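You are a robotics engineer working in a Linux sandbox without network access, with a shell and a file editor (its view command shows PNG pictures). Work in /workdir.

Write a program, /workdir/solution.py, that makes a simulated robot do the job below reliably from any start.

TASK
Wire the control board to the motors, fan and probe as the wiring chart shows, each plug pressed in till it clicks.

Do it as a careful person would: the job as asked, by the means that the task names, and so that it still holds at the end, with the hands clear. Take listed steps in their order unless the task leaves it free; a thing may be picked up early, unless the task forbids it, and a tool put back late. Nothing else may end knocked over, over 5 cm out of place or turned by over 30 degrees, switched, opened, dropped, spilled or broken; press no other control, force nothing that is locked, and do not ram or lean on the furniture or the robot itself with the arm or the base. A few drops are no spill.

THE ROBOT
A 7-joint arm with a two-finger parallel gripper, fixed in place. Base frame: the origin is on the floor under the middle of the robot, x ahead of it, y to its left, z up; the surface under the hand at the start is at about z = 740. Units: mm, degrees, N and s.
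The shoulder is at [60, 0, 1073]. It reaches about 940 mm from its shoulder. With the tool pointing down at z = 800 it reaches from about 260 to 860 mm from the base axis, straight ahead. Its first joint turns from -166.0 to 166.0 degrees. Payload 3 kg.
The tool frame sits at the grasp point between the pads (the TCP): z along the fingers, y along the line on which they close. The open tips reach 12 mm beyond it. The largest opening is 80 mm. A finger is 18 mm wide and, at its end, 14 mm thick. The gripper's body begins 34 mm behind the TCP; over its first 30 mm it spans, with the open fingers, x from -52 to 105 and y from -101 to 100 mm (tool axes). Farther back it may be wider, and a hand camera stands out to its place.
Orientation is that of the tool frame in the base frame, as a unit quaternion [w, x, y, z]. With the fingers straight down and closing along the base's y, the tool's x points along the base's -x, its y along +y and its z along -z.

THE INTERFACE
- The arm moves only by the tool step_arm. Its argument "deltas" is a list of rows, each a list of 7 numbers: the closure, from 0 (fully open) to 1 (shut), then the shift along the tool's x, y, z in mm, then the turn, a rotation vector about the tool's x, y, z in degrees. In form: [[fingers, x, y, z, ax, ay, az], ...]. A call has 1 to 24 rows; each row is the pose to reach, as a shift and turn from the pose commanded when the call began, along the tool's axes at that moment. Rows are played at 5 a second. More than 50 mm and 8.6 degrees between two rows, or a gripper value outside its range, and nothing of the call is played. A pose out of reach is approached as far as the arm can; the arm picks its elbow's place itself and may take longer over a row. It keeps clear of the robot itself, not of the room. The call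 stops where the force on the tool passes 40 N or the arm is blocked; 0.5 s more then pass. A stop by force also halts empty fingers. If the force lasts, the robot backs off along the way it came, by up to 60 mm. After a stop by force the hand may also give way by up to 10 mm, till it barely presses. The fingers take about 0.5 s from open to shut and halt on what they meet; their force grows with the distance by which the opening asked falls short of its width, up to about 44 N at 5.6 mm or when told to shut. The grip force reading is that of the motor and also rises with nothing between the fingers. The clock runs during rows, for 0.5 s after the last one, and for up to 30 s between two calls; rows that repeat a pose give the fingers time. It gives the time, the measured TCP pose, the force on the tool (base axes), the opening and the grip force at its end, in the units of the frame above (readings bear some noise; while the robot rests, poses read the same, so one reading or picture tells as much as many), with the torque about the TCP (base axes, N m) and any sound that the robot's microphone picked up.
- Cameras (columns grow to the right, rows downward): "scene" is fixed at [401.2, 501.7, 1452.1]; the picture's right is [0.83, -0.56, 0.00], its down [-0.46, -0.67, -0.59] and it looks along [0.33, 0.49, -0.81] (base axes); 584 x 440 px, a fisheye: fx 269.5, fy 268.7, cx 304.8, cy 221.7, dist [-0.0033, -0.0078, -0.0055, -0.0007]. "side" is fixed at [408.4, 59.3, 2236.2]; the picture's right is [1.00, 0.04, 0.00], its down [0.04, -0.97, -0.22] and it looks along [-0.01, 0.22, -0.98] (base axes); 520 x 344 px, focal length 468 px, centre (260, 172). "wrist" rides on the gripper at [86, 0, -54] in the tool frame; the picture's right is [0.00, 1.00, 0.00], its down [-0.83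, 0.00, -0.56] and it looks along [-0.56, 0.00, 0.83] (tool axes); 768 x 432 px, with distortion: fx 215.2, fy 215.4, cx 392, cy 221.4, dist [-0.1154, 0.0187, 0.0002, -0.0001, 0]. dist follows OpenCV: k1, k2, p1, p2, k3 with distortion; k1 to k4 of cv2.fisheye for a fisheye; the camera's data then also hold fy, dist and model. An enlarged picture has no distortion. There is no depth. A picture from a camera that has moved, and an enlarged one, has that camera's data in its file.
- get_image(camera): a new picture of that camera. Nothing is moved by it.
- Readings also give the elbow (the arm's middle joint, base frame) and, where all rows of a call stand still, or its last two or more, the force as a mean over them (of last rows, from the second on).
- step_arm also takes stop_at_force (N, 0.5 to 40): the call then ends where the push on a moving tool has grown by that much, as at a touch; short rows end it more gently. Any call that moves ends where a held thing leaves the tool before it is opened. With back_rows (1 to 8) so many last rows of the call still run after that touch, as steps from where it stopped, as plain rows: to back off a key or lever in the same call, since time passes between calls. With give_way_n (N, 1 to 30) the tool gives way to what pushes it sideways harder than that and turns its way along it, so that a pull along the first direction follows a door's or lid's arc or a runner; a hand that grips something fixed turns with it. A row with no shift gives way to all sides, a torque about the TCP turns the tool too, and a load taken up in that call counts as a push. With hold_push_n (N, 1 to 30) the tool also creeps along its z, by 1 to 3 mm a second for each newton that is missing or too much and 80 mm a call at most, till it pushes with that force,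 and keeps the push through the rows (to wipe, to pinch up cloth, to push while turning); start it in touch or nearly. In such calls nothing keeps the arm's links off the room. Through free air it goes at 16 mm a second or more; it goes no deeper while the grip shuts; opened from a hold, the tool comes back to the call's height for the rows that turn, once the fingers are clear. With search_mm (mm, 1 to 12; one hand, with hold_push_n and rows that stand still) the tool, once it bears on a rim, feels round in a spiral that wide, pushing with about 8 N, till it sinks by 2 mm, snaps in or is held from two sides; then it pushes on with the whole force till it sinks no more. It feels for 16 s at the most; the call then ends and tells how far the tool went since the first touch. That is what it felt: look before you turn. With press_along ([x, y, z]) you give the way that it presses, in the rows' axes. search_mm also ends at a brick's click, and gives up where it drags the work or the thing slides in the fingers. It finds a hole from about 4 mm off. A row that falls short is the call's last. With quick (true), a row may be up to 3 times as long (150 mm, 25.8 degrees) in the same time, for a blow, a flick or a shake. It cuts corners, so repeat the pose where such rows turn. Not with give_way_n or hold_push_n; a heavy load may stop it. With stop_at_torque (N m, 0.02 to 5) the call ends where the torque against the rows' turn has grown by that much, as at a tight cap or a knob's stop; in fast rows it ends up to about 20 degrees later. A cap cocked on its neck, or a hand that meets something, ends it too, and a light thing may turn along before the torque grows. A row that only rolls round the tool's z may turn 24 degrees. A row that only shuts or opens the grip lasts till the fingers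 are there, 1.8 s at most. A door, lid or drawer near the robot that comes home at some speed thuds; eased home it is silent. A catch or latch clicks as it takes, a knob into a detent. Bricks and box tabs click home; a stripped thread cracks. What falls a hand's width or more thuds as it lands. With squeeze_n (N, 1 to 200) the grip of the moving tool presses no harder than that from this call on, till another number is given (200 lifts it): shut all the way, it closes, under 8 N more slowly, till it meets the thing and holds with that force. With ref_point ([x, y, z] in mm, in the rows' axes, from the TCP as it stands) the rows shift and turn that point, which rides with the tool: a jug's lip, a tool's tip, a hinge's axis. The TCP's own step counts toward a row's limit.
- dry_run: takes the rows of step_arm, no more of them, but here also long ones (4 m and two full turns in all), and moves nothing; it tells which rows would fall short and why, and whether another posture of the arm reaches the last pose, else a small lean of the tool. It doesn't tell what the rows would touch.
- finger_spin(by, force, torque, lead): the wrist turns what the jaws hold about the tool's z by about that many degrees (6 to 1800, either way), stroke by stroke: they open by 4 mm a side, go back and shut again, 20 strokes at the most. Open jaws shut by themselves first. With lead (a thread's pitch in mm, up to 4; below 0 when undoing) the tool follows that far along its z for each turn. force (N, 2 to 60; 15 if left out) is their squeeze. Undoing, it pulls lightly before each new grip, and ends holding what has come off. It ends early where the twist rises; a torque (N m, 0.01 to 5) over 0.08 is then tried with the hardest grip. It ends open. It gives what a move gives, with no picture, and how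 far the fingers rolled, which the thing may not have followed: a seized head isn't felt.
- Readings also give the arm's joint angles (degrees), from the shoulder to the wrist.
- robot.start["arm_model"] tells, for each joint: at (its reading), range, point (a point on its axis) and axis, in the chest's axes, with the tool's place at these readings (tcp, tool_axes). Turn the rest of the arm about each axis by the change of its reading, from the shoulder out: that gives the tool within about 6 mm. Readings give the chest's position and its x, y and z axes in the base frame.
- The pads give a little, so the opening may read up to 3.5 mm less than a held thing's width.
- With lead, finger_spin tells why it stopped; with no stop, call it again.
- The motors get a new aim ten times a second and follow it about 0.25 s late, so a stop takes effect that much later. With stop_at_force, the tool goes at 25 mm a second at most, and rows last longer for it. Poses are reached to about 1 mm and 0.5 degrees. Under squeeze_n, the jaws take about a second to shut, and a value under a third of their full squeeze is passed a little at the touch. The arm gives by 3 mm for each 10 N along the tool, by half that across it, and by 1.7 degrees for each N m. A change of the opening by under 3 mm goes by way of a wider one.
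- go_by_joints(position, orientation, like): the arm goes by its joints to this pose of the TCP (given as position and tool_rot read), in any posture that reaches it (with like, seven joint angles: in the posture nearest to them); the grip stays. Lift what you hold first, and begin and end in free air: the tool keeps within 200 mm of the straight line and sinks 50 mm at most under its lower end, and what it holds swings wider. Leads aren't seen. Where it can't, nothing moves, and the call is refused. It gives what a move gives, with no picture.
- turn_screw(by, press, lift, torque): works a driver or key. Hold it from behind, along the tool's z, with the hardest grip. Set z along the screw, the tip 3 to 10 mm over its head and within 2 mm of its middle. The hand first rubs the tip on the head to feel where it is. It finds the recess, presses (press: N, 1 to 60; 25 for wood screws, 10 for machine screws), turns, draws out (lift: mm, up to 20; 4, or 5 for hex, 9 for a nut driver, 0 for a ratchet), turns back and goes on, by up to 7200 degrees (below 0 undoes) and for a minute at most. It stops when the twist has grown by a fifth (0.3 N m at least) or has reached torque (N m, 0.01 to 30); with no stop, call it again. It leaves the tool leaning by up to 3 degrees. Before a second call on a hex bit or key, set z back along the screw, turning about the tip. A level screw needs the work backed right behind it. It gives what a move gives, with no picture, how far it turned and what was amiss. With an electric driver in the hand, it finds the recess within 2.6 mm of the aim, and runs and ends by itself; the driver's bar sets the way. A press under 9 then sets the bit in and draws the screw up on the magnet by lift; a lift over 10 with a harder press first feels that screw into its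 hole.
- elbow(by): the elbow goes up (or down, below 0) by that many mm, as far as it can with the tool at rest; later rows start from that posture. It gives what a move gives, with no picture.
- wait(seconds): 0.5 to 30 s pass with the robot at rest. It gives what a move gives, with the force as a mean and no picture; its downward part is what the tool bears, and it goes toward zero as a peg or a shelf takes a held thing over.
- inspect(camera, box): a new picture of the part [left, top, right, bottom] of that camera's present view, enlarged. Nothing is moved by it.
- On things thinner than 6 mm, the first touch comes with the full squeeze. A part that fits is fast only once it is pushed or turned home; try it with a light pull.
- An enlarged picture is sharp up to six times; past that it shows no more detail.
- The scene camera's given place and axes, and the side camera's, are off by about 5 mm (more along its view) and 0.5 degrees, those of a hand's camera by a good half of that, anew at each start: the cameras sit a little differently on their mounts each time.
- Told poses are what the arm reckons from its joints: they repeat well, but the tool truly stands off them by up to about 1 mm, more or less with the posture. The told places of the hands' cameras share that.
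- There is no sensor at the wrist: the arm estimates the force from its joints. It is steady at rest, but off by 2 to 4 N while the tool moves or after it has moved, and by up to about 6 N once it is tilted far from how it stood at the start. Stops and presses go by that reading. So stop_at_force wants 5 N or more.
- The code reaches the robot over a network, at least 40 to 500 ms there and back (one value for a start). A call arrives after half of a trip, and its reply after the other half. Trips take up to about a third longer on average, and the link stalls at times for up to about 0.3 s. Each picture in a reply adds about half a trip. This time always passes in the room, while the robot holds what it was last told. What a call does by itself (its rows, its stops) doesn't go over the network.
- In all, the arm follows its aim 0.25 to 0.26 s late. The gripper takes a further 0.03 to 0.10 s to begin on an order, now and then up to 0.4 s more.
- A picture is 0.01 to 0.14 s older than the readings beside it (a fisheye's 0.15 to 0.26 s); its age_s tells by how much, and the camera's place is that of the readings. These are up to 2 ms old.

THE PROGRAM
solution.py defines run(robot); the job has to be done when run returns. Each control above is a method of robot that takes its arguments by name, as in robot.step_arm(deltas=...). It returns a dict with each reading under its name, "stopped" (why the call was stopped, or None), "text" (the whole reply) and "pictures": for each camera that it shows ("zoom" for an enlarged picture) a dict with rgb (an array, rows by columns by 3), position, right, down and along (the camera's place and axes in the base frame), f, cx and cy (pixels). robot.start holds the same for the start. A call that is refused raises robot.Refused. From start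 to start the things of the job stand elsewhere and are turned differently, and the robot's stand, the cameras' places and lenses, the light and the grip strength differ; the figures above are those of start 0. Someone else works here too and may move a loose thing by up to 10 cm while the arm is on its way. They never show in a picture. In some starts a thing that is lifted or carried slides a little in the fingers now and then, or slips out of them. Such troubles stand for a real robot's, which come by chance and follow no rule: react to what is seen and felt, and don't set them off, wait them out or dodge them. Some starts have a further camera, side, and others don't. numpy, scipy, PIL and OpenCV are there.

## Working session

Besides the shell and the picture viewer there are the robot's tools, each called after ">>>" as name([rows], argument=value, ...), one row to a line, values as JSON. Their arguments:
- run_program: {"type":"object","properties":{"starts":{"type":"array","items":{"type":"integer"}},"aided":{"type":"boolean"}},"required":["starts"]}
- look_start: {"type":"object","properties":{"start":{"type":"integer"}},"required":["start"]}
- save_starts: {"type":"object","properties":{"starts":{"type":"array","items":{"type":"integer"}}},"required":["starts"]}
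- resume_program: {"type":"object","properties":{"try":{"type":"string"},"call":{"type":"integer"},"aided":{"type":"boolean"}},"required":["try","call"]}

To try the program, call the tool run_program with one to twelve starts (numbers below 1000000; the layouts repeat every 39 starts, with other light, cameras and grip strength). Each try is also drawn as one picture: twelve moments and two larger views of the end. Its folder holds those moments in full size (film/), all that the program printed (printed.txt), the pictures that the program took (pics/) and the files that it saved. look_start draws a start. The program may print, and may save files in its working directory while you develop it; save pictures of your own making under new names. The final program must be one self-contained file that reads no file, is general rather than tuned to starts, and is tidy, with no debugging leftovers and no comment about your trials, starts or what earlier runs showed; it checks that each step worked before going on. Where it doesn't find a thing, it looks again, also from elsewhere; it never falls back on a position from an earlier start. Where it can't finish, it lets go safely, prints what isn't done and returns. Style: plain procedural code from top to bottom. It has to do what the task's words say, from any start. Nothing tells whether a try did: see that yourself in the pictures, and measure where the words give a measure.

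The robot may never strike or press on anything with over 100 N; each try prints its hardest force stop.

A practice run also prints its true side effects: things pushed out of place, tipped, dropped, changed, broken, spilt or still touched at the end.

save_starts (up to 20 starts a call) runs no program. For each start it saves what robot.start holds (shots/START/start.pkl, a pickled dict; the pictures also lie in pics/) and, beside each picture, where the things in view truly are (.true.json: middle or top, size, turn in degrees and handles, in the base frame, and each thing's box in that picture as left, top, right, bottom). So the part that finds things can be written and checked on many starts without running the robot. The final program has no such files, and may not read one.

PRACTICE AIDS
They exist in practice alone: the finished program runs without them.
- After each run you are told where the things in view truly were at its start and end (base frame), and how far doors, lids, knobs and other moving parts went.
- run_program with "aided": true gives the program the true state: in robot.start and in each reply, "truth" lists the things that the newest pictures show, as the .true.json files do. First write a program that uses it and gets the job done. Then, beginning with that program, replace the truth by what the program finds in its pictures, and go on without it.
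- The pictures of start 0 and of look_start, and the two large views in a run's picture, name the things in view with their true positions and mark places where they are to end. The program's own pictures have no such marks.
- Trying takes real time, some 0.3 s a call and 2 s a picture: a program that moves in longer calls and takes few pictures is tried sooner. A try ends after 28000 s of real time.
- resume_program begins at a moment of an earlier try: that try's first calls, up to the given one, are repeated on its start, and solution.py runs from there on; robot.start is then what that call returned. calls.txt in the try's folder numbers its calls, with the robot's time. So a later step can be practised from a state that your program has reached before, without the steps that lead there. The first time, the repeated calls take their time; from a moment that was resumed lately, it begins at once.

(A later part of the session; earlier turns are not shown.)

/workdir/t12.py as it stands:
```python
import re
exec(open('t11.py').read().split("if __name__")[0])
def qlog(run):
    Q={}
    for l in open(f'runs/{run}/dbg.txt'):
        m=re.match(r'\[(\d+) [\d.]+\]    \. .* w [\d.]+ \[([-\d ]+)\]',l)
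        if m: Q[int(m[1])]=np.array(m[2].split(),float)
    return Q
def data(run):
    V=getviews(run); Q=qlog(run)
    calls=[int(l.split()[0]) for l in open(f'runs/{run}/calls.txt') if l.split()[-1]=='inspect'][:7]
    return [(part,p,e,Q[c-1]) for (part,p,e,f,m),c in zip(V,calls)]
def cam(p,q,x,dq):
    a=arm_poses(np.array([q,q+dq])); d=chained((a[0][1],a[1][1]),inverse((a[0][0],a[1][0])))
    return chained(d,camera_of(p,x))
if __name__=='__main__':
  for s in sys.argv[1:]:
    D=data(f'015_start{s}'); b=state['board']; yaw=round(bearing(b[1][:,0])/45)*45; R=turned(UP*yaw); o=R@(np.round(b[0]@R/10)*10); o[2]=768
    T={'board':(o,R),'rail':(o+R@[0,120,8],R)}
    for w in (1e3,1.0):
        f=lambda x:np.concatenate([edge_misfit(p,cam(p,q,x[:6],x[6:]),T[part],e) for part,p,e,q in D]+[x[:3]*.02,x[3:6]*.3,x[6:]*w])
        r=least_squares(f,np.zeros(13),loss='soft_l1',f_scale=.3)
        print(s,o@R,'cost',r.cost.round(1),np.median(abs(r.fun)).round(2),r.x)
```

```bash
cd /workdir && cat src/c_leads.py
```

```text
# ---------------------------------------------------------------- seeing the leads
# A plug's frame sits amid its body: x toward the nose, y across its width, z out of its broad face.

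def disc(size):
    return cv2.getStructuringElement(cv2.MORPH_ELLIPSE, (size, size))


def depth_in(mask):
    return cv2.distanceTransform(mask.astype(np.uint8), cv2.DIST_L2, cv2.DIST_MASK_PRECISE)


def tints(rgb, blur=5):
    """For each pixel, the number of the lead whose colour it has, or -1. Outlines lie where the colour has halved."""
    hue, saturation, value = cv2.cvtColor(blurred(rgb / state["white"], 0.8), cv2.COLOR_RGB2HSV).transpose(2, 0, 1)
    off, colourful = np.abs(wrapped(hue[..., None] - state["hues"])), saturation * value
    glossy = (colourful > 22) & (np.abs(hue - 40) > 30)
    mask = ((saturation > 0.23) | glossy) & (colourful > 6) & (off.min(-1) < 22)
    mask &= (depth_in(mask) > blur // 2) & (colourful > 20) | (colourful > 0.5 * cv2.dilate(colourful, disc(blur)))
    return np.where(mask, off.argmin(-1), -1)


def at_height(lens, points, z):
    """Where the rays from the lens through the points reach that height."""
    return lens + (points - lens) * ((z - lens[2]) / (points[..., 2] - lens[2]))[..., None]


def overview(robot, variant):
    """A map of the leads around the board: coloured points 1 mm apart, their lead and how far within it they lie."""
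    board = state["board"]
    level = state["table"] + 5 - board[0][2]
    x, pitch = ((0, -24), (140, 4), (-140, 4))[variant]
    go_look(robot, out_of(board, [x, 20, level]), ahead(), pitch, 420)
    pictures = [photo(robot, out_of(board, grid([-20 * side, 540 * side], [-190, 190], [level]))) for side in (-1, 1)]
    cells = out_of(board, grid(np.arange(-575, 576), np.arange(-186, 230), [level])[:, :, 0])
    second = in_view(pictures[1], project(pictures[1], cells), 3)
    colours = np.where(second[..., None], unwarp(pictures[1], cells), unwarp(pictures[0], cells))
    bare = np.median(colours[200:-200:4, 50:280:4], (0, 1))
    state["white"] = bare / bare.mean()
    lens, tint = camera_of(pictures[0])[0], tints(colours)
    x, y, _ = into(board, at_height(lens, cells, state["table"] + 18)).transpose(2, 0, 1)
    on_board = (np.abs(x) < 82) & (y > -84) & (y < 26)
    tint[on_board & (tint == np.median(tint[on_board]))] = -1
    depth = sum(depth_in(tint == number) for number in range(len(NAMES)))
    tint[cv2.dilate((depth > 12).astype(np.uint8), disc(29)) > 0] = -1
    thick = cv2.dilate((depth > 4).astype(np.uint8), disc(11)) > 0
    tops = cells + UP * np.where(thick, 5, -1)[..., None]
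    DBGMAP(colours, pictures)
    maps = {"points": cells, "tops": tops, "tint": tint, "depth": depth, "thick": thick}
    return {"lens": lens, **{key: values[tint >= 0] for key, values in maps.items()}}


def rough_plugs(table, name):
    """Frames of the thick ends of a lead in the map, off the board and the rail."""
    mine = table["tint"] == NAMES.index(name)
    points, depth = table["points"][mine], table["depth"][mine]
    x, y, _ = into(state["board"], points).T
    left = np.where((np.abs(x) < 92) & (y > -94) & (y < 36) | (np.abs(x) < 225) & (y > 108), 0, depth)
    plugs = []
    while len(plugs) < 4 and left.max(initial=0) > 4:
        middle = points[(length(points - points[left.argmax()]) < 16) & (depth > 3.2)].mean(0)
        distance = length(points - middle)
        cable = points[(distance > 17) & (distance < 38)]
        if len(cable) > 15 and length(middle - cable.mean(0)) > 12:
            plugs.append((middle, turned(UP * bearing(middle - cable.mean(0)))))
        left[distance < 25] = 0
    return plugs


def lead_points(tables, name):
    """Points along a lead in space, from maps seen from different places, and which of them lie on a plug."""
    top, *others = tables
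    heights = np.arange(2, 130, 1.5)
    mine = (top["tint"] == NAMES.index(name)) & (top["depth"] > 1.3)
    spots = at_height(top["lens"], top["points"][mine][:, None], state["table"] + heights)
    miss = np.tile(heights * 0.003, (len(spots), 1))
    for table in others:
        seen = cKDTree(table["points"][(table["tint"] == NAMES.index(name)) & (table["depth"] > 1.3)])
        miss += np.minimum(seen.query(at_height(table["lens"], spots, state["table"] + 5))[0], 4)
    miss = ndimage.gaussian_filter1d(miss, 1.5, axis=1)
    found = miss.min(1) < 3
    return spots[np.arange(len(spots)), miss.argmin(1)][found], top["thick"][mine][found]


def plug_sight(picture, name, near):
    """The plug nearest to a point in a picture: a map of the distance from its outline (mm) and the ray to it."""
    camera = camera_of(picture)
    scale = length(near - camera[0]) / picture["f"]
    mask = (tints(picture["rgb"], 7) == NAMES.index(name)).astype(np.uint8)
    cores = depth_in(cv2.morphologyEx(mask, cv2.MORPH_CLOSE, disc(5))) * scale > 3.4
    count, labels, _, middles = cv2.connectedComponentsWithStats(cores.astype(np.uint8))
    if count < 2:
        raise Trouble("no plug shows where it was expected")
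    nearest = 1 + length(middles[1:] - project(picture, near)).argmin()
    colourful = np.ptp(blurred(picture["rgb"] / state["white"], 0.8), axis=2)
    mask &= colourful > 0.22 * np.median(colourful[labels == nearest])
    mask = cv2.medianBlur(cv2.morphologyEx(mask, cv2.MORPH_CLOSE, disc(5)), 5) > 0
    ray = unit(camera[1] @ np.r_[(middles[nearest] - [picture["cx"], picture["cy"]]) / picture["f"], 1])
    outline = blurred(np.where(mask, 0.5 - depth_in(mask), depth_in(~mask) - 0.5), 1.5) * scale
    return {"picture": picture, "camera": camera, "ray": ray, "outline": outline}


def plug_edges(width):
    """Points on the body's edges and around the nose's root, the two faces that meet at each, and their rounding."""
    x, y, z = np.eye(3)
    body, root = np.array([10, width / 2, 5]) - ROUNDING, np.array([10, width / 2 - 1.5, 3.5])
    edges = []
    for a, share in grid([-1, 1], np.linspace(-0.85, 0.85, 6)).reshape(-1, 2):
        edges += [((along * share + first * a + second * b) * body, (first * a, second * b), ROUNDING)
                  for along, first, second in ((x, y, z), (y, z, x), (z, x, y)) for b in (-1, 1)]
        edges += [((x + along * share + side * a) * root, (side * a, -x), 0.15) for along, side in ((y, z), (z, y))]
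    return [np.array(column) for column in zip(*edges)]


def hidden_by(low, high, points, rays):
    """Which rays, from the points toward the lens, pass through the box."""
    ends = (np.array([low, high])[:, None, None] - points) / (rays + 1e-9)
    return ends.max(0).min(-1) > np.maximum(ends.min(0).max(-1), 0)


def fit_plug(sights, width, frames, stiffness=1e-3):
    """Fit each frame to the plug's outlines, held back by a stiffness per shift and turn: the best (misfit, frame)."""
    points, faces, rounding = plug_edges(width)
    places, axes = np.array([frame[0] for frame in frames]), np.array([frame[1] for frame in frames])
    moved = np.zeros((len(frames), 6))

    def gaps(points):
        world = places[:, None] + points @ axes.transpose(0, 2, 1)
        pixels = [project(sight["picture"], world, sight["camera"]) for sight in sights]
        return np.hstack([np.where(in_view(sight["picture"], seen), sample(sight["outline"], seen) + rounding, 1.0)
                          for sight, seen in zip(sights, pixels)])

    def on_outline(sight):
        rays = np.einsum("nij,ni->nj", axes, sight["camera"][0] - places)[:, None] - points
        first, second = np.einsum("pfj,npj->fnp", faces, rays) > 0
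        hidden = hidden_by([10, 1.5 - width / 2, -3.5], [17, width / 2 - 1.5, 3.5], points, rays)
        hidden |= hidden_by([-16, -3, -3], [-10, 3, 3], points, rays)
        return np.where(rounding == ROUNDING, (first != second) & ~hidden, first & ~second)

    for tolerance in np.geomspace(3, 0.3, 16):
        gap, used = gaps(points), np.hstack([on_outline(sight) for sight in sights])
        nudged = [points + way * 0.1 for way in np.eye(3)] + [points @ turned(way * 0.1).T for way in np.eye(3)]
        slope = np.stack([(gaps(other) - gap) / 0.1 for other in nudged], 1)
        weighted = slope * (used / (1 + (gap / tolerance) ** 2) ** 2)[:, None]
        system = weighted @ slope.transpose(0, 2, 1) + np.diag(stiffness + np.repeat([0.02, 0.002], 3))
        step = -np.linalg.solve(system, weighted @ gap[..., None] + (moved * stiffness)[..., None])[..., 0]
        step /= np.maximum(1, np.abs(step / np.repeat([3, 12], 3)).max(1, keepdims=True))
        moved += step
        places, axes = places + np.einsum("nij,nj->ni", axes, step[:, :3]), axes @ turned(step[:, 3:])
    misfit = (np.minimum(np.abs(gaps(points)), 1) * used).sum(1) / used.sum(1)
    ends = grid([13.5, -13], [-1.5, 0, 1.5], [0]).reshape(-1, 3) @ axes.transpose(0, 2, 1) + places[:, None]
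    paleness = sum(sample(sight["picture"]["rgb"].min(2), project(sight["picture"], ends)) for sight in sights)
    misfit += paleness[:, :3].sum(1) < paleness[:, 3:].sum(1)
    best = misfit.argmin()
    return float(misfit[best]), (places[best], axes[best])


def plug_pose(sights, width):
    """The plug's frame from one or more sights: (misfit, frame). It lies flat unless the outlines say otherwise."""
    lens, ray = sights[-1]["camera"][0], sights[-1]["ray"]
    middle = lens + ray * (state["table"] + 5 - lens[2]) / ray[2]
    if len(sights) > 1:
        across = [np.eye(3) - np.outer(sight["ray"], sight["ray"]) for sight in sights]
        middle = np.linalg.solve(sum(across), sum(a @ sight["camera"][0] for a, sight in zip(across, sights)))
    level = np.array([0, 0, 0 if len(sights) > 1 else 1e4, 1e4, 1e4, 0])
    misfit, frame = fit_plug(sights, width, [(middle, turned(UP * yaw)) for yaw in range(0, 360, 20)], level)
    if len(sights) > 1:
        turns = grid(range(0, 360, 36), [-35, 0, 35], [-45, 0, 45, 90]).reshape(-1, 3)
        guesses = [(middle, axes) for axes in Rotation.from_euler("ZYX", turns, degrees=True).as_matrix()]
        free = fit_plug(sights, width, [frame] + guesses * (misfit > 0.15), 1e-4)
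        DBG("fit", misfit, free[0], free[1][0], np.degrees(np.arcsin(free[1][1][2, :2])))
        if free[0] < 0.8 * misfit - 0.03:
            misfit, frame = free
    if abs(frame[0][2] - state["table"] - 5) < 2.7 and abs(frame[1][2, 0]) < 0.12:
        frame = np.r_[frame[0][:2], state["table"] + 5], turned(UP * bearing(frame[1][:, 0]))
    return misfit, (frame[0], frame[1] * ([1, 1, 1] if frame[1][2, 2] > 0 else [1, -1, -1]))
```

```bash
cd /workdir && sed -n 1,240p src/d_work.py
```

```text
# ---------------------------------------------------------------- planning a grasp

def fixtures():
    """Points on the tops of the board and of the devices on the rail, and on a wall before the chart."""
    points = [grid(np.linspace(-83, 83, 25), np.linspace(-85, 27, 17), [19]),
              grid(np.linspace(-68, 68, 18), np.linspace(-68, 8, 10), [30]),
              grid(np.linspace(-215, 215, 70), [128, 140, 155, 170, 180], [20, 40, 60]),
              grid(np.linspace(-190, 190, 62), [120], [30, 43]),
              grid(np.linspace(-190, 190, 62), [144, 154, 164], [73, 86]),
              grid(np.linspace(-330, 330, 50), [225], np.arange(20, 280, 15))]
    points += [grid([-7, 0, 7], [-5, 5], [40, 50]) + [*BOARD_SOCKETS[name], 0] for name, part in state["plugged"] if part == "board"]
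    return out_of(state["board"], np.vstack([part.reshape(-1, 3) for part in points]) - UP * BOARD_MOUTH_Z)


def box_gap(boxes, points):
    """The least distance from the points to boxes given as (low corner, high corner)."""
    boxes = np.array(boxes, float)[:, :, None]
    return length(np.maximum(boxes[:, 0] - points, points - boxes[:, 1]).clip(0)).min(initial=99)


def hand_room(pose, obstacles):
    """How far the hand, fingers aside, keeps from the table and the obstacles."""
    corners = np.array([grid(*np.transpose(box)) for box in HAND_BOXES])
    return min(box_gap(HAND_BOXES, into(pose, obstacles)), out_of(pose, corners)[..., 2].min() - state["table"])


def finger_room(pose, obstacles, width, opening):
    """How far the fingers keep from the obstacles while they close from the opening on a thing of that width."""
    points = into(pose, obstacles)
    points[:, 1] = np.abs(points[:, 1])
    return box_gap([((-9, width / 2, -8), (9, opening / 2 + 14, 12)),
                    ((-11, width / 2, -34), (11, opening / 2 + 26, -8))], points)


def grasp_of(lean):
    """The tool in the plug's frame: leaning back over the cable, with the camera on the nose's side."""
    axes = tool_axes(180, -lean)
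    return np.array([8.3 - (axes @ [9, 0, 12])[0], 0, -4.0 - (axes @ [-9, 0, 12])[2]]), axes


def grasp_pose(plug, lean):
    """Where the tool grips the plug; the jaws stay level, and square the plug up as they shut."""
    across = unit(np.cross(UP, plug[1][:, 0]))
    pose = chained((plug[0], np.c_[plug[1][:, 0], across, np.cross(plug[1][:, 0], across)]), grasp_of(lean))
    lowest = out_of(pose, [[-9, 0, 12], [9, 0, 12]])[:, 2].min()
    return shifted(pose, UP * max(0, state["table"] + 0.3 - lowest))


def seat_of(name, part):
    """The frame of a plug that sits in the socket."""
    if part == "board":
        return chained(state["board"], (np.array([*BOARD_SOCKETS[name], 10.0]), np.array([[0, 1, 0], [0, 0, -1], [-1, 0, 0]])))
    return chained(state["rail"], (np.array([state["rail places"][name], -10.0, 0]), turned(UP * 90)))


def clutter_around(plug, name, table):
    """The map's points without the plug itself and the start of its cable."""
    x, y, _ = np.abs(into((plug[0], turned(UP * bearing(plug[1][:, 0]))), table["points"]) + [9, 0, 0]).T
    return table["tops"][(x > 31) | (y > PLUG_WIDTH[name] / 2 + 5) | (table["tint"] != NAMES.index(name))]


def grasp_options(name, part, table):
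    """The ways to grip a plug of the lead that are free and within reach, as (cost, lean, opening, plug)."""
    width, options = PLUG_WIDTH[name], []
    for plug in rough_plugs(table, name):
        clutter = clutter_around(plug, name, table)
        obstacles = np.vstack([fixtures(), clutter])
        for rank, lean in enumerate(LEANS[part]):
            pose, seated = grasp_pose(plug, lean), chained(seat_of(name, part), grasp_of(lean))
            room = hand_room(pose, obstacles)
            plays = [play for play in (10, 7, 4) if finger_room(pose, obstacles, width, width + play) > 0.5]
            if room > 1 and plays:
                awkward = sum(postures(p)[1].min(initial=99) for p in (shifted(pose, UP * 70), seated))
                cramped = 10 / room + 10 / (hand_room(seated, clutter) + 1) + (10 - plays[0]) / 2
                if awkward < 25:
                    options.append((rank + 2 * awkward + cramped, lean, width + plays[0], plug))
    return options


def side_of(name):
    return np.sign(state["rail places"][name])


def parked(name, angle):
    """Where the free plug comes to rest when its lead is laid out from the rail at this angle."""
    place = seat_of(name, "rail")[0] + toward(ahead() + 180 + side_of(name) * 0.88 * angle) * min(258, 298 - 1.1 * angle)
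    return np.r_[place[:2], state["table"] + 5], turned(UP * (ahead() + 180 + side_of(name) * 1.35 * angle))


def parking(name, table):
    """The angle at which to lay the lead out from the rail so that its free plug can be gripped: (score, angle)."""
    others = table["points"][table["tint"] != NAMES.index(name)]
    angles, scores = np.arange(10, 80, 3), []
    for angle in angles:
        plug = parked(name, angle)
        free = box_gap([((-25, 0, -20), (15, 0, 20))], into(plug, others)) - 24
        strays = [chained(plug, ([0, aside, 0], turned(UP * turn))) for aside, turn in ((-22, 0), (22, 0), (0, -15), (0, 15))]
        blocked = sum(hand_room(grasp_pose(stray, LEANS["board"][1]), fixtures()) < 2 for stray in strays)
        scores.append(min(free, 30, into(state["board"], plug[0])[1] + 130) - 10 * blocked - abs(angle - 45) / 10)
    scores = ndimage.uniform_filter1d(scores, 3)
    return scores.max(), angles[scores.argmax()]


# ---------------------------------------------------------------- handling a plug

def holding(plug):
    """The tool pose that puts the held plug at this frame."""
    return chained(plug, inverse(state["hold"]))


def board_route(name, start):
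    """Tool poses from the grip to just before the board's socket. They keep the cable slack, and come in low
    from the robot's side so that the fingers push other cables away from the mouth."""
    seated = holding(seat_of(name, "board"))
    front_row = any(part == "board" and BOARD_SOCKETS[other][1] for other, part in state["plugged"])
    offset = [side_of(name) * 25, -15, 32] if BOARD_SOCKETS[name][1] else [0, -8, 75] if front_row else [0, -42, 32]
    entry = shifted(seated, state["board"][1] @ offset)
    raised = shifted(start, UP * 60 + unit((seat_of(name, "rail")[0] - start[0]) * [1, 1, 0]) * 35)
    squared = between(raised, entry, 0.4)[0] + UP * 18, tool_axes(ahead(), -30)
    return [raised, between(raised, squared, 0.5)] + [between(squared, entry, share) for share in np.linspace(0, 1, 4)]


def seen_hold(robot, name):
    """The held plug's frame in the tool's, as the camera sees it; None where it is not seen clearly."""
    expected = chained(tool_pose(), state["hold"])
    picture = photo(robot, around(out_of(expected, [2, 0, 0]), 19))
    DBGKEEP("hold", picture, name, expected)
    stiffness = np.array([1e-4, 1e-2, 1e-4, 1e3, 1e-3, 0.1])
    try:
        misfit, plug = fit_plug([plug_sight(picture, name, expected[0])], PLUG_WIDTH[name], [expected], stiffness)
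    except Trouble:
        return None
    DBG("hold", misfit, into(expected, plug[0]), turn_of(expected[1].T @ plug[1]))
    return None if misfit > 0.35 or apart(expected, plug, 12, 40) else chained(inverse(tool_pose()), plug)


def close_on(robot, pose, opening):
    """Come down to the pose and shut the fingers. Returns the width of what they hold."""
    state["closure"] = 1 - opening / 80
    if glide(robot, [shifted(pose, UP * 16)], 20):
        glide(robot, [pose], 4, stop_at_force=9)
    if apart(pose, tool_pose(), 3, 3):
        raise Trouble("something is in the fingers' way")
    set_fingers(robot, 0)
    return state["reply"]["gripper_width"] + PAD_GIVE


def grip(robot, name, plug, pose, opening):
    if abs(close_on(robot, pose, opening) - PLUG_WIDTH[name]) > 0.65:
        raise Trouble("the plug is not squarely between the fingers")
    state["hold"] = into(tool_pose(), plug[0]) * [1, 0, 1], state["hold"][1]
    state["seen hold"] = seen_hold(robot, name) or state["hold"]
    if apart(state["hold"], state["seen hold"], [4, 4, 7], 15):
        raise Trouble("the plug sits badly between the fingers")
    state["held width"] = state["reply"]["gripper_width"]


def pick(robot, name, part, lean, opening, rough):
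    """Look closely at the plug from two places, and grip it."""
    width = PLUG_WIDTH[name]
    state["hold"] = inverse(grasp_of(lean))
    plug, sights = rough, []
    for height, aside, back in ((110, 85, lean - 15), (55, 0, 0)):
        pose = grasp_pose(plug, lean)
        later = [pose] + (board_route(name, pose) + [holding(seat_of(name, part))] if part == "board" else [])
        sideways = pose[1][:, 1] * np.sign(pose[1][:, 1] @ (state["board"][0] * 0.8 - pose[0]))
        follow(robot, [shifted(pose, UP * height + sideways * aside - plug[1][:, 0] * back)], later)
        sights.append(plug_sight(photo(robot, around(plug[0], 40)), name, plug[0]))
        DBGKEEP("look", sights[-1]["picture"], name, plug)
        misfit, plug = plug_pose(sights, width)
        DBG("plug", misfit, into(state["board"], plug[0]), wrapped(bearing(plug[1][:, 0]) - ahead()))
        if len(sights) == 1 and misfit > 0.25:
            plug = plug[0], rough[1]
        if length((plug[0] - rough[0])[:2]) > 14 or plug[1][:, 0] @ rough[1][:, 0] < 0.6:
            raise Trouble("the plug does not lie as the map showed")
    if misfit > 0.5:
        raise Trouble("the plug was not made out")
    grip(robot, name, plug, grasp_pose(plug, lean), opening)


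def pick_in_socket(robot, name, part):
    """Grip a plug that stands in its socket without having clicked."""
    plug = chained(seat_of(name, part), ([-5, 0, 0], np.eye(3)))
    lean = min(LEANS[part], key=lambda lean: postures(chained(plug, grasp_of(lean)))[1].min(initial=99) + lean / 10)
    state["hold"] = inverse(grasp_of(lean))
    follow(robot, [shifted(holding(plug), UP * 90)], [holding(plug)])
    set_fingers(robot, PLUG_WIDTH[name] + 5)
    grip(robot, name, plug, holding(plug), PLUG_WIDTH[name] + 5)


def outstretched(place, heading, pitch):
    """A tool pose with the fingers swung away from the robot where that helps it reach: far out and high up."""
    swing = np.clip((length(place[:2]) + place[2] - TABLE_Z - 750) / 8, 0, 20)
    return place, turned(toward(bearing(place) - 90) * swing) @ tool_axes(heading, pitch)


def hoist(height):
    """The tool pose, above the table's middle, that lets the held lead hang free."""
    x, y, _ = into(state["board"], tool_pose()[0])
    place = out_of(state["board"], [np.clip(x, -270, 270), np.clip(y, -30, 20), height - BOARD_MOUTH_Z])
    return outstretched(place, bearing(-tool_pose()[1][:, 0]), -10)


def laying_course(name, angle, height):
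    """Tool poses that set the hanging end of the lead down and lay the cable from there to above the rail's socket."""
    seat = seat_of(name, "rail")
    landing = seat[0] - toward(ahead() + side_of(name) * angle) * 245
    swivel = min(side_of(name) * angle, wrapped(bearing(landing - state["chest"]) - ahead()))
    first, last = landing + toward(ahead() + swivel) * 45, out_of(seat, [-14, 0, 0])
    return [holding((np.r_[(first + (last - first) * share)[:2], state["table"] + high],
                     turned(UP * (ahead() + swivel * (1 - share)))))
            for share, high in ((0, height), (0, 272), (0.24, 240), (0.56, 195), (1, 106))]


def carry_to_rail(robot, name, table):
    """Lift the whole lead, lay it out toward a free place, and bring the held plug before its socket."""
    seat, angle = seat_of(name, "rail"), parking(name, table)[1]
    glide(robot, [shifted(tool_pose(), UP * 70)], 20)
    height = 400 if into(state["board"], tool_pose()[0])[0] * side_of(name) < 100 else 320
    before = holding(shifted(seat, -seat[1][:, 0] * 12))
    DBG("LAY", angle, into(state["board"], parked(name, angle)[0]))
    course = [hoist(height), *laying_course(name, angle, height)]
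    if (name, "board") in state["plugged"]:
        course = [(seat_of(name, "board")[0] + UP * 140, course[-1][1]), course[-1]]
    follow(robot, course, [before])
    glide(robot, [before], 15)


def carry_to_board(robot, name, route):
    seated = holding(seat_of(name, "board"))
    glide(robot, [shifted(tool_pose(), UP * 25), route[0]], 20)
    follow(robot, route[1:], [seated])
    glide(robot, [at_level(route[-1], seated[0][2] + 13), shifted(seated, UP * 12)], 10)


def press_home(robot, name, part):
    """Feel the held plug into the socket and press it in. True once it has clicked."""
    seat = seat_of(name, part)
    way = seat[1][:, 0]
    for search, push, doubt in ((4, 18, 1.0), (7, 24, 0.5)):
```

```bash
cd /workdir && sed -n 240,460p src/d_work.py; cat dev.py ed.py res.py ev.sh lg.sh mv.py t7.py
```

```text
    for search, push, doubt in ((4, 18, 1.0), (7, 24, 0.5)):
        seen = seen_hold(robot, name)
        if seen and apart(state["seen hold"], seen, np.array([2.5, 5, 5]) * doubt, 12 * doubt):
            state["hold"] = chained(state["hold"], chained(inverse(state["seen hold"]), seen))
            state["seen hold"] = seen
            DBG("SLID")
            if hand_room(holding(seat), fixtures()) < 1:
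                return False
        before = shifted(holding(seat), -way * 10)
        glide(robot, [before], 10)
        reply = note(robot.step_arm(deltas=[[1, 0, 0, 0, 0, 0, 0]] * 6, hold_push_n=push, search_mm=search,
                                    press_along=(way @ tool_pose()[1]).tolist()))
        DBG("PRESS", name, part, (tool_pose()[0] - holding(seat)[0]) @ seat[1], state["heard"])
        if "snap" in reply.get("heard", ""):
            return True
        glide(robot, [shifted(tool_pose(), way * ((before[0] - tool_pose()[0]) @ way - 2))], 4)
    return False


def let_go(robot, play=5):
    """Open the fingers a little, draw them off what they held and raise the hand."""
    state["held width"] = None
    set_fingers(robot, min(state["reply"]["gripper_width"] + PAD_GIVE + play, 80))
    pose = tool_pose()
    glide(robot, [shifted(pose, UP * 30 - pose[1][:, 2] * 10), shifted(pose, UP * 60 - pose[1][:, 2] * 10)], 13)
    upright = tool_axes(bearing(pose[1][:, 1]) - 90, -20)
    follow(robot, [(np.r_[pose[0][:2], max(pose[0][2], state["table"] + 220)], upright)])
    set_fingers(robot, 80)


def plug_in(robot, name, part, table):
    """Carry the held plug to its socket and press it in; put it down again if it does not click."""
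    start = tool_pose()
    route = board_route(name, start)
    if part == "rail":
        carry_to_rail(robot, name, table)
    else:
        carry_to_board(robot, name, route)
    if press_home(robot, name, part):
        return True
    if part == "board":
        glide(robot, [at_level(route[-1], tool_pose()[0][2]), route[-1]], 10)
        follow(robot, route[-2::-1], [start])
    else:
        start = shifted(tool_pose(), -toward(ahead()) * 25 - UP * 28)
    glide(robot, [shifted(start, UP * 4)], 10, stop_at_force=9)
    return False


# ---------------------------------------------------------------- moving a lead whose plug cannot be gripped

def cable_grasp(tables, name, anchor):
    """The best free place to pinch the cable, far from the anchor or else near an end: (pose, opening).
    The tool's x points along the cable, toward that end."""
    points, thick = lead_points(tables, name)
    if len(points) < 30:
        raise Trouble("the lead is not in sight")
    anchor = points.mean(0) if anchor is None else anchor
    others = np.vstack([fixtures()] + [lead_points(tables, other)[0][::3] + UP * 2 for other in NAMES if other != name])
    choices = []
    for point in points[np.unique(points[:, :2] // 9, axis=0, return_index=True)[1]]:
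        near = length(points - point) < 14
        if near.sum() < 25 or thick[near].any():
            continue
        middle = points[near].mean(0)
        way = np.linalg.svd(points[near] - middle)[2][0]
        obstacles = np.vstack([others, points[length(points - middle) > 30]])
        for skew, deep in grid([0, -25, 25, -45, 45], [7, 3]).reshape(-1, 2):
            place = np.r_[middle[:2], max(middle[2] - deep, state["table"]) + 12]
            pose = place, tool_axes(bearing(way * np.sign(way @ (anchor - middle))) + skew, 0)
            opening = 13 + 0.4 * abs(skew)
            room = min(hand_room(pose, fixtures()), finger_room(pose, obstacles, 0, opening))
            if room > 1.5 and abs(way[2]) < 0.7:
                merit = length(middle - anchor) / 12 + min(room, 8) - abs(skew) / 12 + deep / 3 + 3 * np.random.rand()
                choices.append((merit, pose, opening))
    for _, pose, opening in sorted(choices, key=lambda choice: -choice[0])[:60]:
        if postures(shifted(pose, UP * 60))[1].min(initial=99) < 3:
            return pose, opening
    raise Trouble("the cable cannot be reached")


def free_lane(table, name):
    """Tool poses that lay a hanging lead down, outward, in the freest strip beside the board."""
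    others = into(state["board"], table["points"][table["tint"] != NAMES.index(name)])

    def freedom(lane):
        return min(box_gap([((170, lane[1], -99), (470, lane[1], 99))], others * [lane[0], 1, 1]), 70) - abs(lane[1] + 20) / 8

    side, y = max(grid([-1, 1], range(-100, 61, 10)).reshape(-1, 2), key=freedom)
    return [outstretched(out_of(state["board"], [side * x, y, high - BOARD_MOUTH_Z]), ahead() + side * 70, 0)
            for x, high in ((200, 380), (200, 260), (260, 190), (330, 120), (370, 30))]


def shift_lead(robot, name):
    """Take the lead by its cable and lay it out where there is room."""
    tables = [overview(robot, variant) for variant in (1, 2, 0)][::-1]
    anchor = next((seat_of(name, part)[0] for part in ("rail", "board") if (name, part) in state["plugged"]), None)
    pose, opening = cable_grasp(tables, name, anchor)
    DBG("SHIFT", name, into(state["board"], pose[0]) + [0, 0, 28], wrapped(bearing(pose[1][:, 0]) - ahead()), opening)
    follow(robot, [shifted(pose, UP * 90)], [pose])
    set_fingers(robot, opening)
    if not 2 < close_on(robot, pose, opening) < 6.5:
        raise Trouble("the cable was missed")
    state["held width"] = state["reply"]["gripper_width"]
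    glide(robot, [shifted(pose, UP * 50)], 15)
    if anchor is None:
        course = [hoist(400), *free_lane(tables[0], name)]
    else:
        plug = parked(name, parking(name, tables[0])[1])
        place = anchor + unit(plug[0] - anchor) * min(length(pose[0] - anchor), 215)
        end = np.r_[place[:2], state["table"] + 22], tool_axes(bearing(-plug[1][:, 0]), 0)
        raised = shifted(end, UP * 70 + (anchor - place) * 0.1)
        course = [shifted(between(tool_pose(), raised, 0.5), UP * 25), raised, end]
    follow(robot, course[:-1], course[-1:])
    glide(robot, course[-1:], 10, stop_at_force=9)


def clear_way(robot, name, part, table):
    """Move the loose lead that keeps the fingers from the plug, or else the plug's own lead."""
    for other in NAMES:
        if other != name and not {(other, "rail"), (other, "board")} <= state["plugged"]:
            without = {key: table[key][table["tint"] != NAMES.index(other)] for key in ("points", "tops", "tint", "depth")}
            if grasp_options(name, part, without) and not grasp_options(name, part, table):
                return shift_lead(robot, other)
    return shift_lead(robot, name)


# ---------------------------------------------------------------- the job

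def check_sockets(robot):
    """Look at all sockets, and forget the plugs that are not home. Returns the ends that stand in theirs unlatched."""
    home, standing = set(), set(ENDS)
    for part, x, swivel, pitch, distance in (("board", 0, 25, 15, 205), ("board", 0, -25, 15, 205),
                                             ("rail", -100, 0, -8, 250), ("rail", 100, 0, -8, 250)):
        go_look(robot, out_of(state[part], [x, -15, 0]), ahead() + swivel, pitch, distance)
        picture = photo(robot, [around(seat_of(name, part)[0], 25) for name in NAMES])
        DBGKEEP("check", picture, part)
        tint = tints(picture["rgb"])
        for name in NAMES:
            seat = seat_of(name, part)
            face = 5 * np.sign(into(seat, camera_of(picture)[0])[2])
            front, rear = (sample(tint == NAMES.index(name), project(picture, out_of(seat, grid(strip, range(-4, 5), [face])))).mean()
                           for strip in ((7.4, 8, 8.6), range(-9, 2)))
            DBG("check", name, part, front, rear)
            if front > 0.3:
                home.add((name, part))
            if rear < 0.45:
                standing.discard((name, part))
    DBG("CHECK loose", state["plugged"] - home, "standing", standing - (state["plugged"] & home))
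    state["plugged"] &= home
    return standing - state["plugged"]


def next_end(table, ends):
    """Which open end comes next: a begun lead first, inner leads before outer ones, the board's front row last."""
    names = [name for name in NAMES if (name, "rail") in ends or (name, "board") in ends]
    names = [name for name in names if any(end[0] == name for end in state["plugged"])] or names
    names = [name for name in names if not BOARD_SOCKETS[name][1]] or names
    names.sort(key=lambda name: -abs(state["rail places"][name]))
    choices = [(name, "rail" if (name, "rail") in ends else "board") for name in {side_of(n): n for n in names}.values()]
    return max(choices, key=lambda end: (bool(grasp_options(*end, table)), parking(end[0], table)[0]))


def connect(robot, name, part, table, standing):
    """One attempt at an end of a lead. Where its plug cannot be gripped, room is made for the next attempt."""
    options = grasp_options(name, part, table)
    DBG("PICK", name, part, [(into(state["board"], p[0])[:2], round(wrapped(bearing(p[1][:, 0]) - ahead()))) for p in rough_plugs(table, name)], [np.array(o[:3]) for o in options])
    misses = state["misses"][name]
    state["misses"][name] += 1
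    if (name, part) in standing and misses % 2 == 0:
        pick_in_socket(robot, name, part)
        clicked = press_home(robot, name, part)
    elif options and misses % 3 < 2:
        pick(robot, name, part, *min(options, key=lambda option: option[0] + 4 * misses * np.random.rand())[1:])
        state["misses"][name] = 0
        clicked = plug_in(robot, name, part, table)
    else:
        clear_way(robot, name, part, table)
        state["misses"][name] = 0
        return
    if not clicked:
        raise Trouble("the plug did not click")
    state["plugged"].add((name, part))
    let_go(robot, 2.5)


def wire(robot):
    attempts, doubt = dict.fromkeys(NAMES, 0), False
    for _ in range(60):
        try:
            if state["closure"]:
                let_go(robot)
            DBGSTATE()
            doubt = doubt or "pop" in state["heard"] or len(state["plugged"]) == len(ENDS)
            standing = check_sockets(robot) if doubt else set()
            state["heard"], doubt = "", False
            ends = [end for end in ENDS if end not in state["plugged"] and attempts[end[0]] < 12]
            if not ends:
                return
            table = overview(robot, 0)
            name, part = next_end(table, ends)
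            attempts[name] += 1
            connect(robot, name, part, table, standing)
        except (Trouble, robot.Refused) as trouble:
            print(f"Trying again: {trouble}")
            DBG("TROUBLE", trouble)
            DBGPIC(robot, "trouble")
            doubt = True


def run(robot):
    robot = DBGRobot(robot)
    begin(robot)
    survey(robot)
    state["rail places"] = {"FAN": -180, "Y": -108, "X": -36, "FEED": 36, "Z": 108, "PROBE": 180}
    wire(robot)
    print(len(state["plugged"]), "plugged")
import glob,pickle,json,time,sys
from mont import *
for f in sorted(glob.glob('/workdir/src/[a-z]_*.py')): exec(compile(open(f).read(),f,'exec'))
np.set_printoptions(precision=2,suppress=True,linewidth=190)
LOG=[]
def DBG(*a): LOG.append(a)
def draw_plug(p,fr,w,im=None,col=(255,0,255)):
    im=p['rgb'].copy() if im is None else im
    for b in ((-10,10,-w/2,w/2,-5,5),(10,17,-w/2+1.5,w/2-1.5,-3.5,3.5)):
        px=(project(p,out_of(fr,grid(b[:2],b[2:4],b[4:]).reshape(8,3)))*16).astype(int)
        for i in range(8):
            for j in (1,2,4):
                if not i&j: cv2.line(im,tuple(px[i]),tuple(px[i|j]),col,1,cv2.LINE_AA,4)
    return im
def truths(s):
    T=[]
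    for f in glob.glob(f'/workdir/shots/{s%39}/pics/*.true.json'):
        t=json.load(open(f)); T+=t['things'] if isinstance(t,dict) else t
    return T
def kept(run,pat='k*'):
    o=[]
    for f in sorted(glob.glob(f'/workdir/runs/{run}/{pat}.pkl')):
        tag,p,more=pickle.load(open(f,'rb')); p['rgb']=cv2.imdecode(p['rgb'],1); p['file']=f.split('/')[-1][:-4]; o.append((p,*more))
    return o
def load_state(run,k=0):
    state.update(pickle.load(open(sorted(glob.glob(f'/workdir/runs/{run}/state*.pkl'))[k],'rb')))
def zooms(run):
    "call number -> picture, from the run's own pics"
    calls=[int(l.split()[0]) for l in open(f'/workdir/runs/{run}/calls.txt') if l.split()[-1] in ('inspect',)]
    fs=sorted(glob.glob(f'/workdir/runs/{run}/pics/*_zoom.png'),key=lambda f:int(f.split('/')[-1].split('_')[0]))
    return dict(zip(calls[-len(fs):],fs))
def loadpic(f): return dict(json.load(open(f[:-3]+'json')),rgb=cv2.imread(f)[...,::-1].copy(),on_hand=True)
PAL=np.array([[255,255,0],[0,255,0],[0,90,255],[200,0,255],[255,0,0],[255,140,0],[0,0,0]],np.uint8)
def topv(im): return np.ascontiguousarray(im.swapaxes(0,1)[::-1])
RP={"FAN": -180, "Y": -108, "X": -36, "FEED": 36, "Z": 108, "PROBE": 180}
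def layout(k):
    load_state('009_start2',1); B=pickle.load(open('/workdir/boards.pkl','rb'))[k]
    st=pickle.load(open(f'/workdir/shots/{k}/start.pkl','rb'))
    state.update(board=(B[0],B[1]),chest=B[2],arm=st['arm_model'],reply=st,table=740.)
    state.update({'plugged':set(),'held width':None}); state['rail']=(out_of(state['board'],[0,120,8]),B[1])
def put(pose,q=None):
    if q is None: q=postures(pose)[0][0]
    state['reply']=dict(state['reply'],position=pose[0],tool_rot=np.roll(Rotation.from_matrix(pose[1]).as_quat(),1)); state['reply']['joint angles']=q
def stray_of(steps):
    a,qa=tool_pose(),joint_angles(); o=[]
    for b,qb in steps:
        S=np.linspace(0,1,11); tcp=arm_poses(qa+S[:,None]*(qb-qa))[0]; d=tcp-(a[0]+S[:,None]*(b[0]-a[0])); o.append((length(d).max(),d[:,2].min(),np.abs(qb-qa).max())); a,qa=b,qb
    return np.array(o)
def survey_pics(run,n=7):
    load_state(run,0)
    fs=sorted(glob.glob(f'/workdir/runs/{run}/pics/*_zoom.png'),key=lambda f:int(f.split('/')[-1].split('_')[0]))[:n]
    P=[]
    for f in fs:
        p=loadpic(f); p['tool']=chained(camera_of(p),inverse(state['mount'])); P.append(p)
    return P
def sub(f,a,b):
    f='/workdir/src/'+{'a':'a_base','b':'b_survey','c':'c_leads','d':'d_work'}.get(f,f)+'.py'
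    s=open(f).read(); assert s.count(a)==1,(a,s.count(a)); open(f,'w').write(s.replace(a,b))

def span(f,a,b,new):
    f='/workdir/src/'+{'a':'a_base','b':'b_survey','c':'c_leads','d':'d_work'}.get(f,f)+'.py'
    s=open(f).read(); i=s.index(a); j=s.index(b,i+1); open(f,'w').write(s[:i]+new+s[j:])
# usage: res.py run call [limit]  -> solution.py that resumes from the state saved at that call
import sys,pickle,base64,zlib,subprocess
run,call=sys.argv[1],int(sys.argv[2]); st=pickle.load(open(f'runs/{run}/state{call:03d}.pkl','rb'))
for k in ('scene','reply'): st.pop(k,None)
st['lens']=dict(st['lens'],rgb=st['lens']['rgb']*0)
extra=open(sys.argv[3]).read() if len(sys.argv)>3 else 'def test(robot): wire(robot)\n'
open('/tmp/x.py','w').write(f'''
import base64,zlib
{extra}
def run(robot):
    robot=DBGRobot(robot); CALLS[0]={call}
    state.update(misses=dict.fromkeys(NAMES,0)); state.update(pickle.loads(zlib.decompress(base64.b64decode({base64.b64encode(zlib.compress(pickle.dumps(st)))!r}))))
    state['reply']=robot.wait(seconds=0.5)
    test(robot); print(len(state["plugged"]), "plugged")
''')
subprocess.run('sh mk.sh /tmp/x.py',shell=True)
# ev.sh run [n]
grep -E "PICK|PRESS|TROUBLE|REFUSED|SLID|SHIFT|CHECK|pop|thud|left the" runs/$1/dbg.txt | grep -v "loose set() standing set()" | grep -vE "PRESS.*snap$" | sed 's/array//g; s/  */ /g; s/\[ /[/g; s/ \]/]/g; s/\.[0-9]*//g; s/[(),]//g' | cut -c1-${3:-100} | head -${2:-40}
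# lg.sh run from to
awk -v a=$2 -v b=$3 '{n=substr($1,2)+0; if(n>=a&&n<=b)print}' runs/$1/dbg.txt | grep -v " park " | sed 's/array//g; s/  */ /g; s/\[ /[/g; s/ \]/]/g' | cut -c1-${4:-130}
# mv.py run cols halfwidth calls...  -> crops of maps
import sys,glob
from mont import *
run,cols,h=sys.argv[1],int(sys.argv[2]),int(sys.argv[3])
fs=[f for c in sys.argv[4:] for f in sorted(glob.glob(f'runs/{run}/m{c}.jpg'))]
ims=[cv2.imread(f) for f in fs]; ims=[im[:,im.shape[1]//2-h:im.shape[1]//2+h] for im in ims]
mont(ims,cols=cols,w=min(2*h,1500//cols),rgb=False,labels=[f.split('/')[-1][:-4] for f in fs])
exec(open('dev.py').read())
run=sys.argv[1]; load_state(run,0)
K=[k for c in sys.argv[2:] for k in kept(run,f'k{c}*')]
ims=[]
for p,*m in K:
    ims.append(draw_plug(p,m[1],PLUG_WIDTH[m[0]]) if len(m)>1 else p['rgb'])
mont(ims,cols=3,w=500,rgb=True,labels=[k[0]['file'] for k in K])
```

```bash
cd /workdir && cat t19.py; ls runs; ls runs/* | head -60
```

```text
exec(open('t12.py').read().split("if __name__=='__main__':\n")[0])
ALL=pickle.load(open('cal.pkl','rb'))
def sighted(picture,part,frame):
    for reach in (3.0,2.0,1.0,0.5):
        edges=mouth_edges(picture,part,frame,reach)
        moved=lambda x:chained(frame,(x[:3],turned(UP*x[3])))
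        fit=least_squares(lambda x:np.r_[edge_misfit(picture,camera_of(picture),moved(x),edges),x*.02],np.zeros(4),loss='soft_l1',f_scale=.15)
        frame=moved(fit.x)
    return frame,len(edges),np.median(abs(fit.fun))
for s,(D,T,PR,est,st) in ALL.items():
    run=f'015_start{s}'; load_state(run,0); state.update(T); state['mount_error']=np.zeros(6)
    V=[]
    for part,p,e,q in D:
        f,n,m=sighted(p,part,match_sockets([p],part,state[part],(12,12),1.2)[1]); V.append((part,p,chained(inverse(camera_of(p)),f)))
        if s in('50','53'): print('    ',part,n,round(m,2),into(T[part],f[0]),round(bearing(f[1][:,0])-bearing(T[part][1][:,0]),2))
    def misfit(x):
        F={'board':chained(T['board'],(x[6:9],turned(UP*x[9]))),'rail':chained(T['rail'],(x[10:13],turned(UP*x[13])))}
        o=[]
        for part,p,seen in V:
            d=chained(inverse(F[part]),chained(camera_of(p,x),seen)); o.append(np.r_[d[0],turn_of(d[1])[2]*2])
        return np.r_[np.ravel(o),x[:3]*.15,x[3:6]*1.2]
    r=least_squares(misfit,np.zeros(14),loss='soft_l1',f_scale=1.0)
    print(s,r.cost.round(2),r.x.round(1),'| old',into(T['board'],est['board'][0]).round(1),into(T['rail'],est['rail'][0]).round(1))
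003_start0
004_start38
005_start0
006_start0
007_start13
007_start2
007_start20
007_start29
007_start5
007_start9
008_start13
008_start2
008_start29
008_start5
009_start13
009_start2
009_start29
009_start5
010_start2
011_start2
012_start41
012_start44
012_start68
012_start75
013_start44
014_start68
015_start107
015_start114
015_start40
015_start50
015_start53
015_start65
015_start74
015_start83
016_start107
017_start107
018_start107
runs/003_start0:
calls.txt
film
film.png
out.pkl
pics
printed.txt
solution.py

runs/004_start38:
calls.txt
film
film.png
pics
printed.txt
solution.py

runs/005_start0:
calls.txt
film
film.png
out.pkl
pics
printed.txt
solution.py

runs/006_start0:
calls.txt
film
film.png
out.pkl
pics
printed.txt
solution.py

runs/007_start13:
calls.txt
film
film.png
out.pkl
pics
printed.txt
solution.py

runs/007_start2:
calls.txt
film
film.png
out.pkl
pics
printed.txt
solution.py

runs/007_start20:
calls.txt
film
film.png
out.pkl
pics
printed.txt
```

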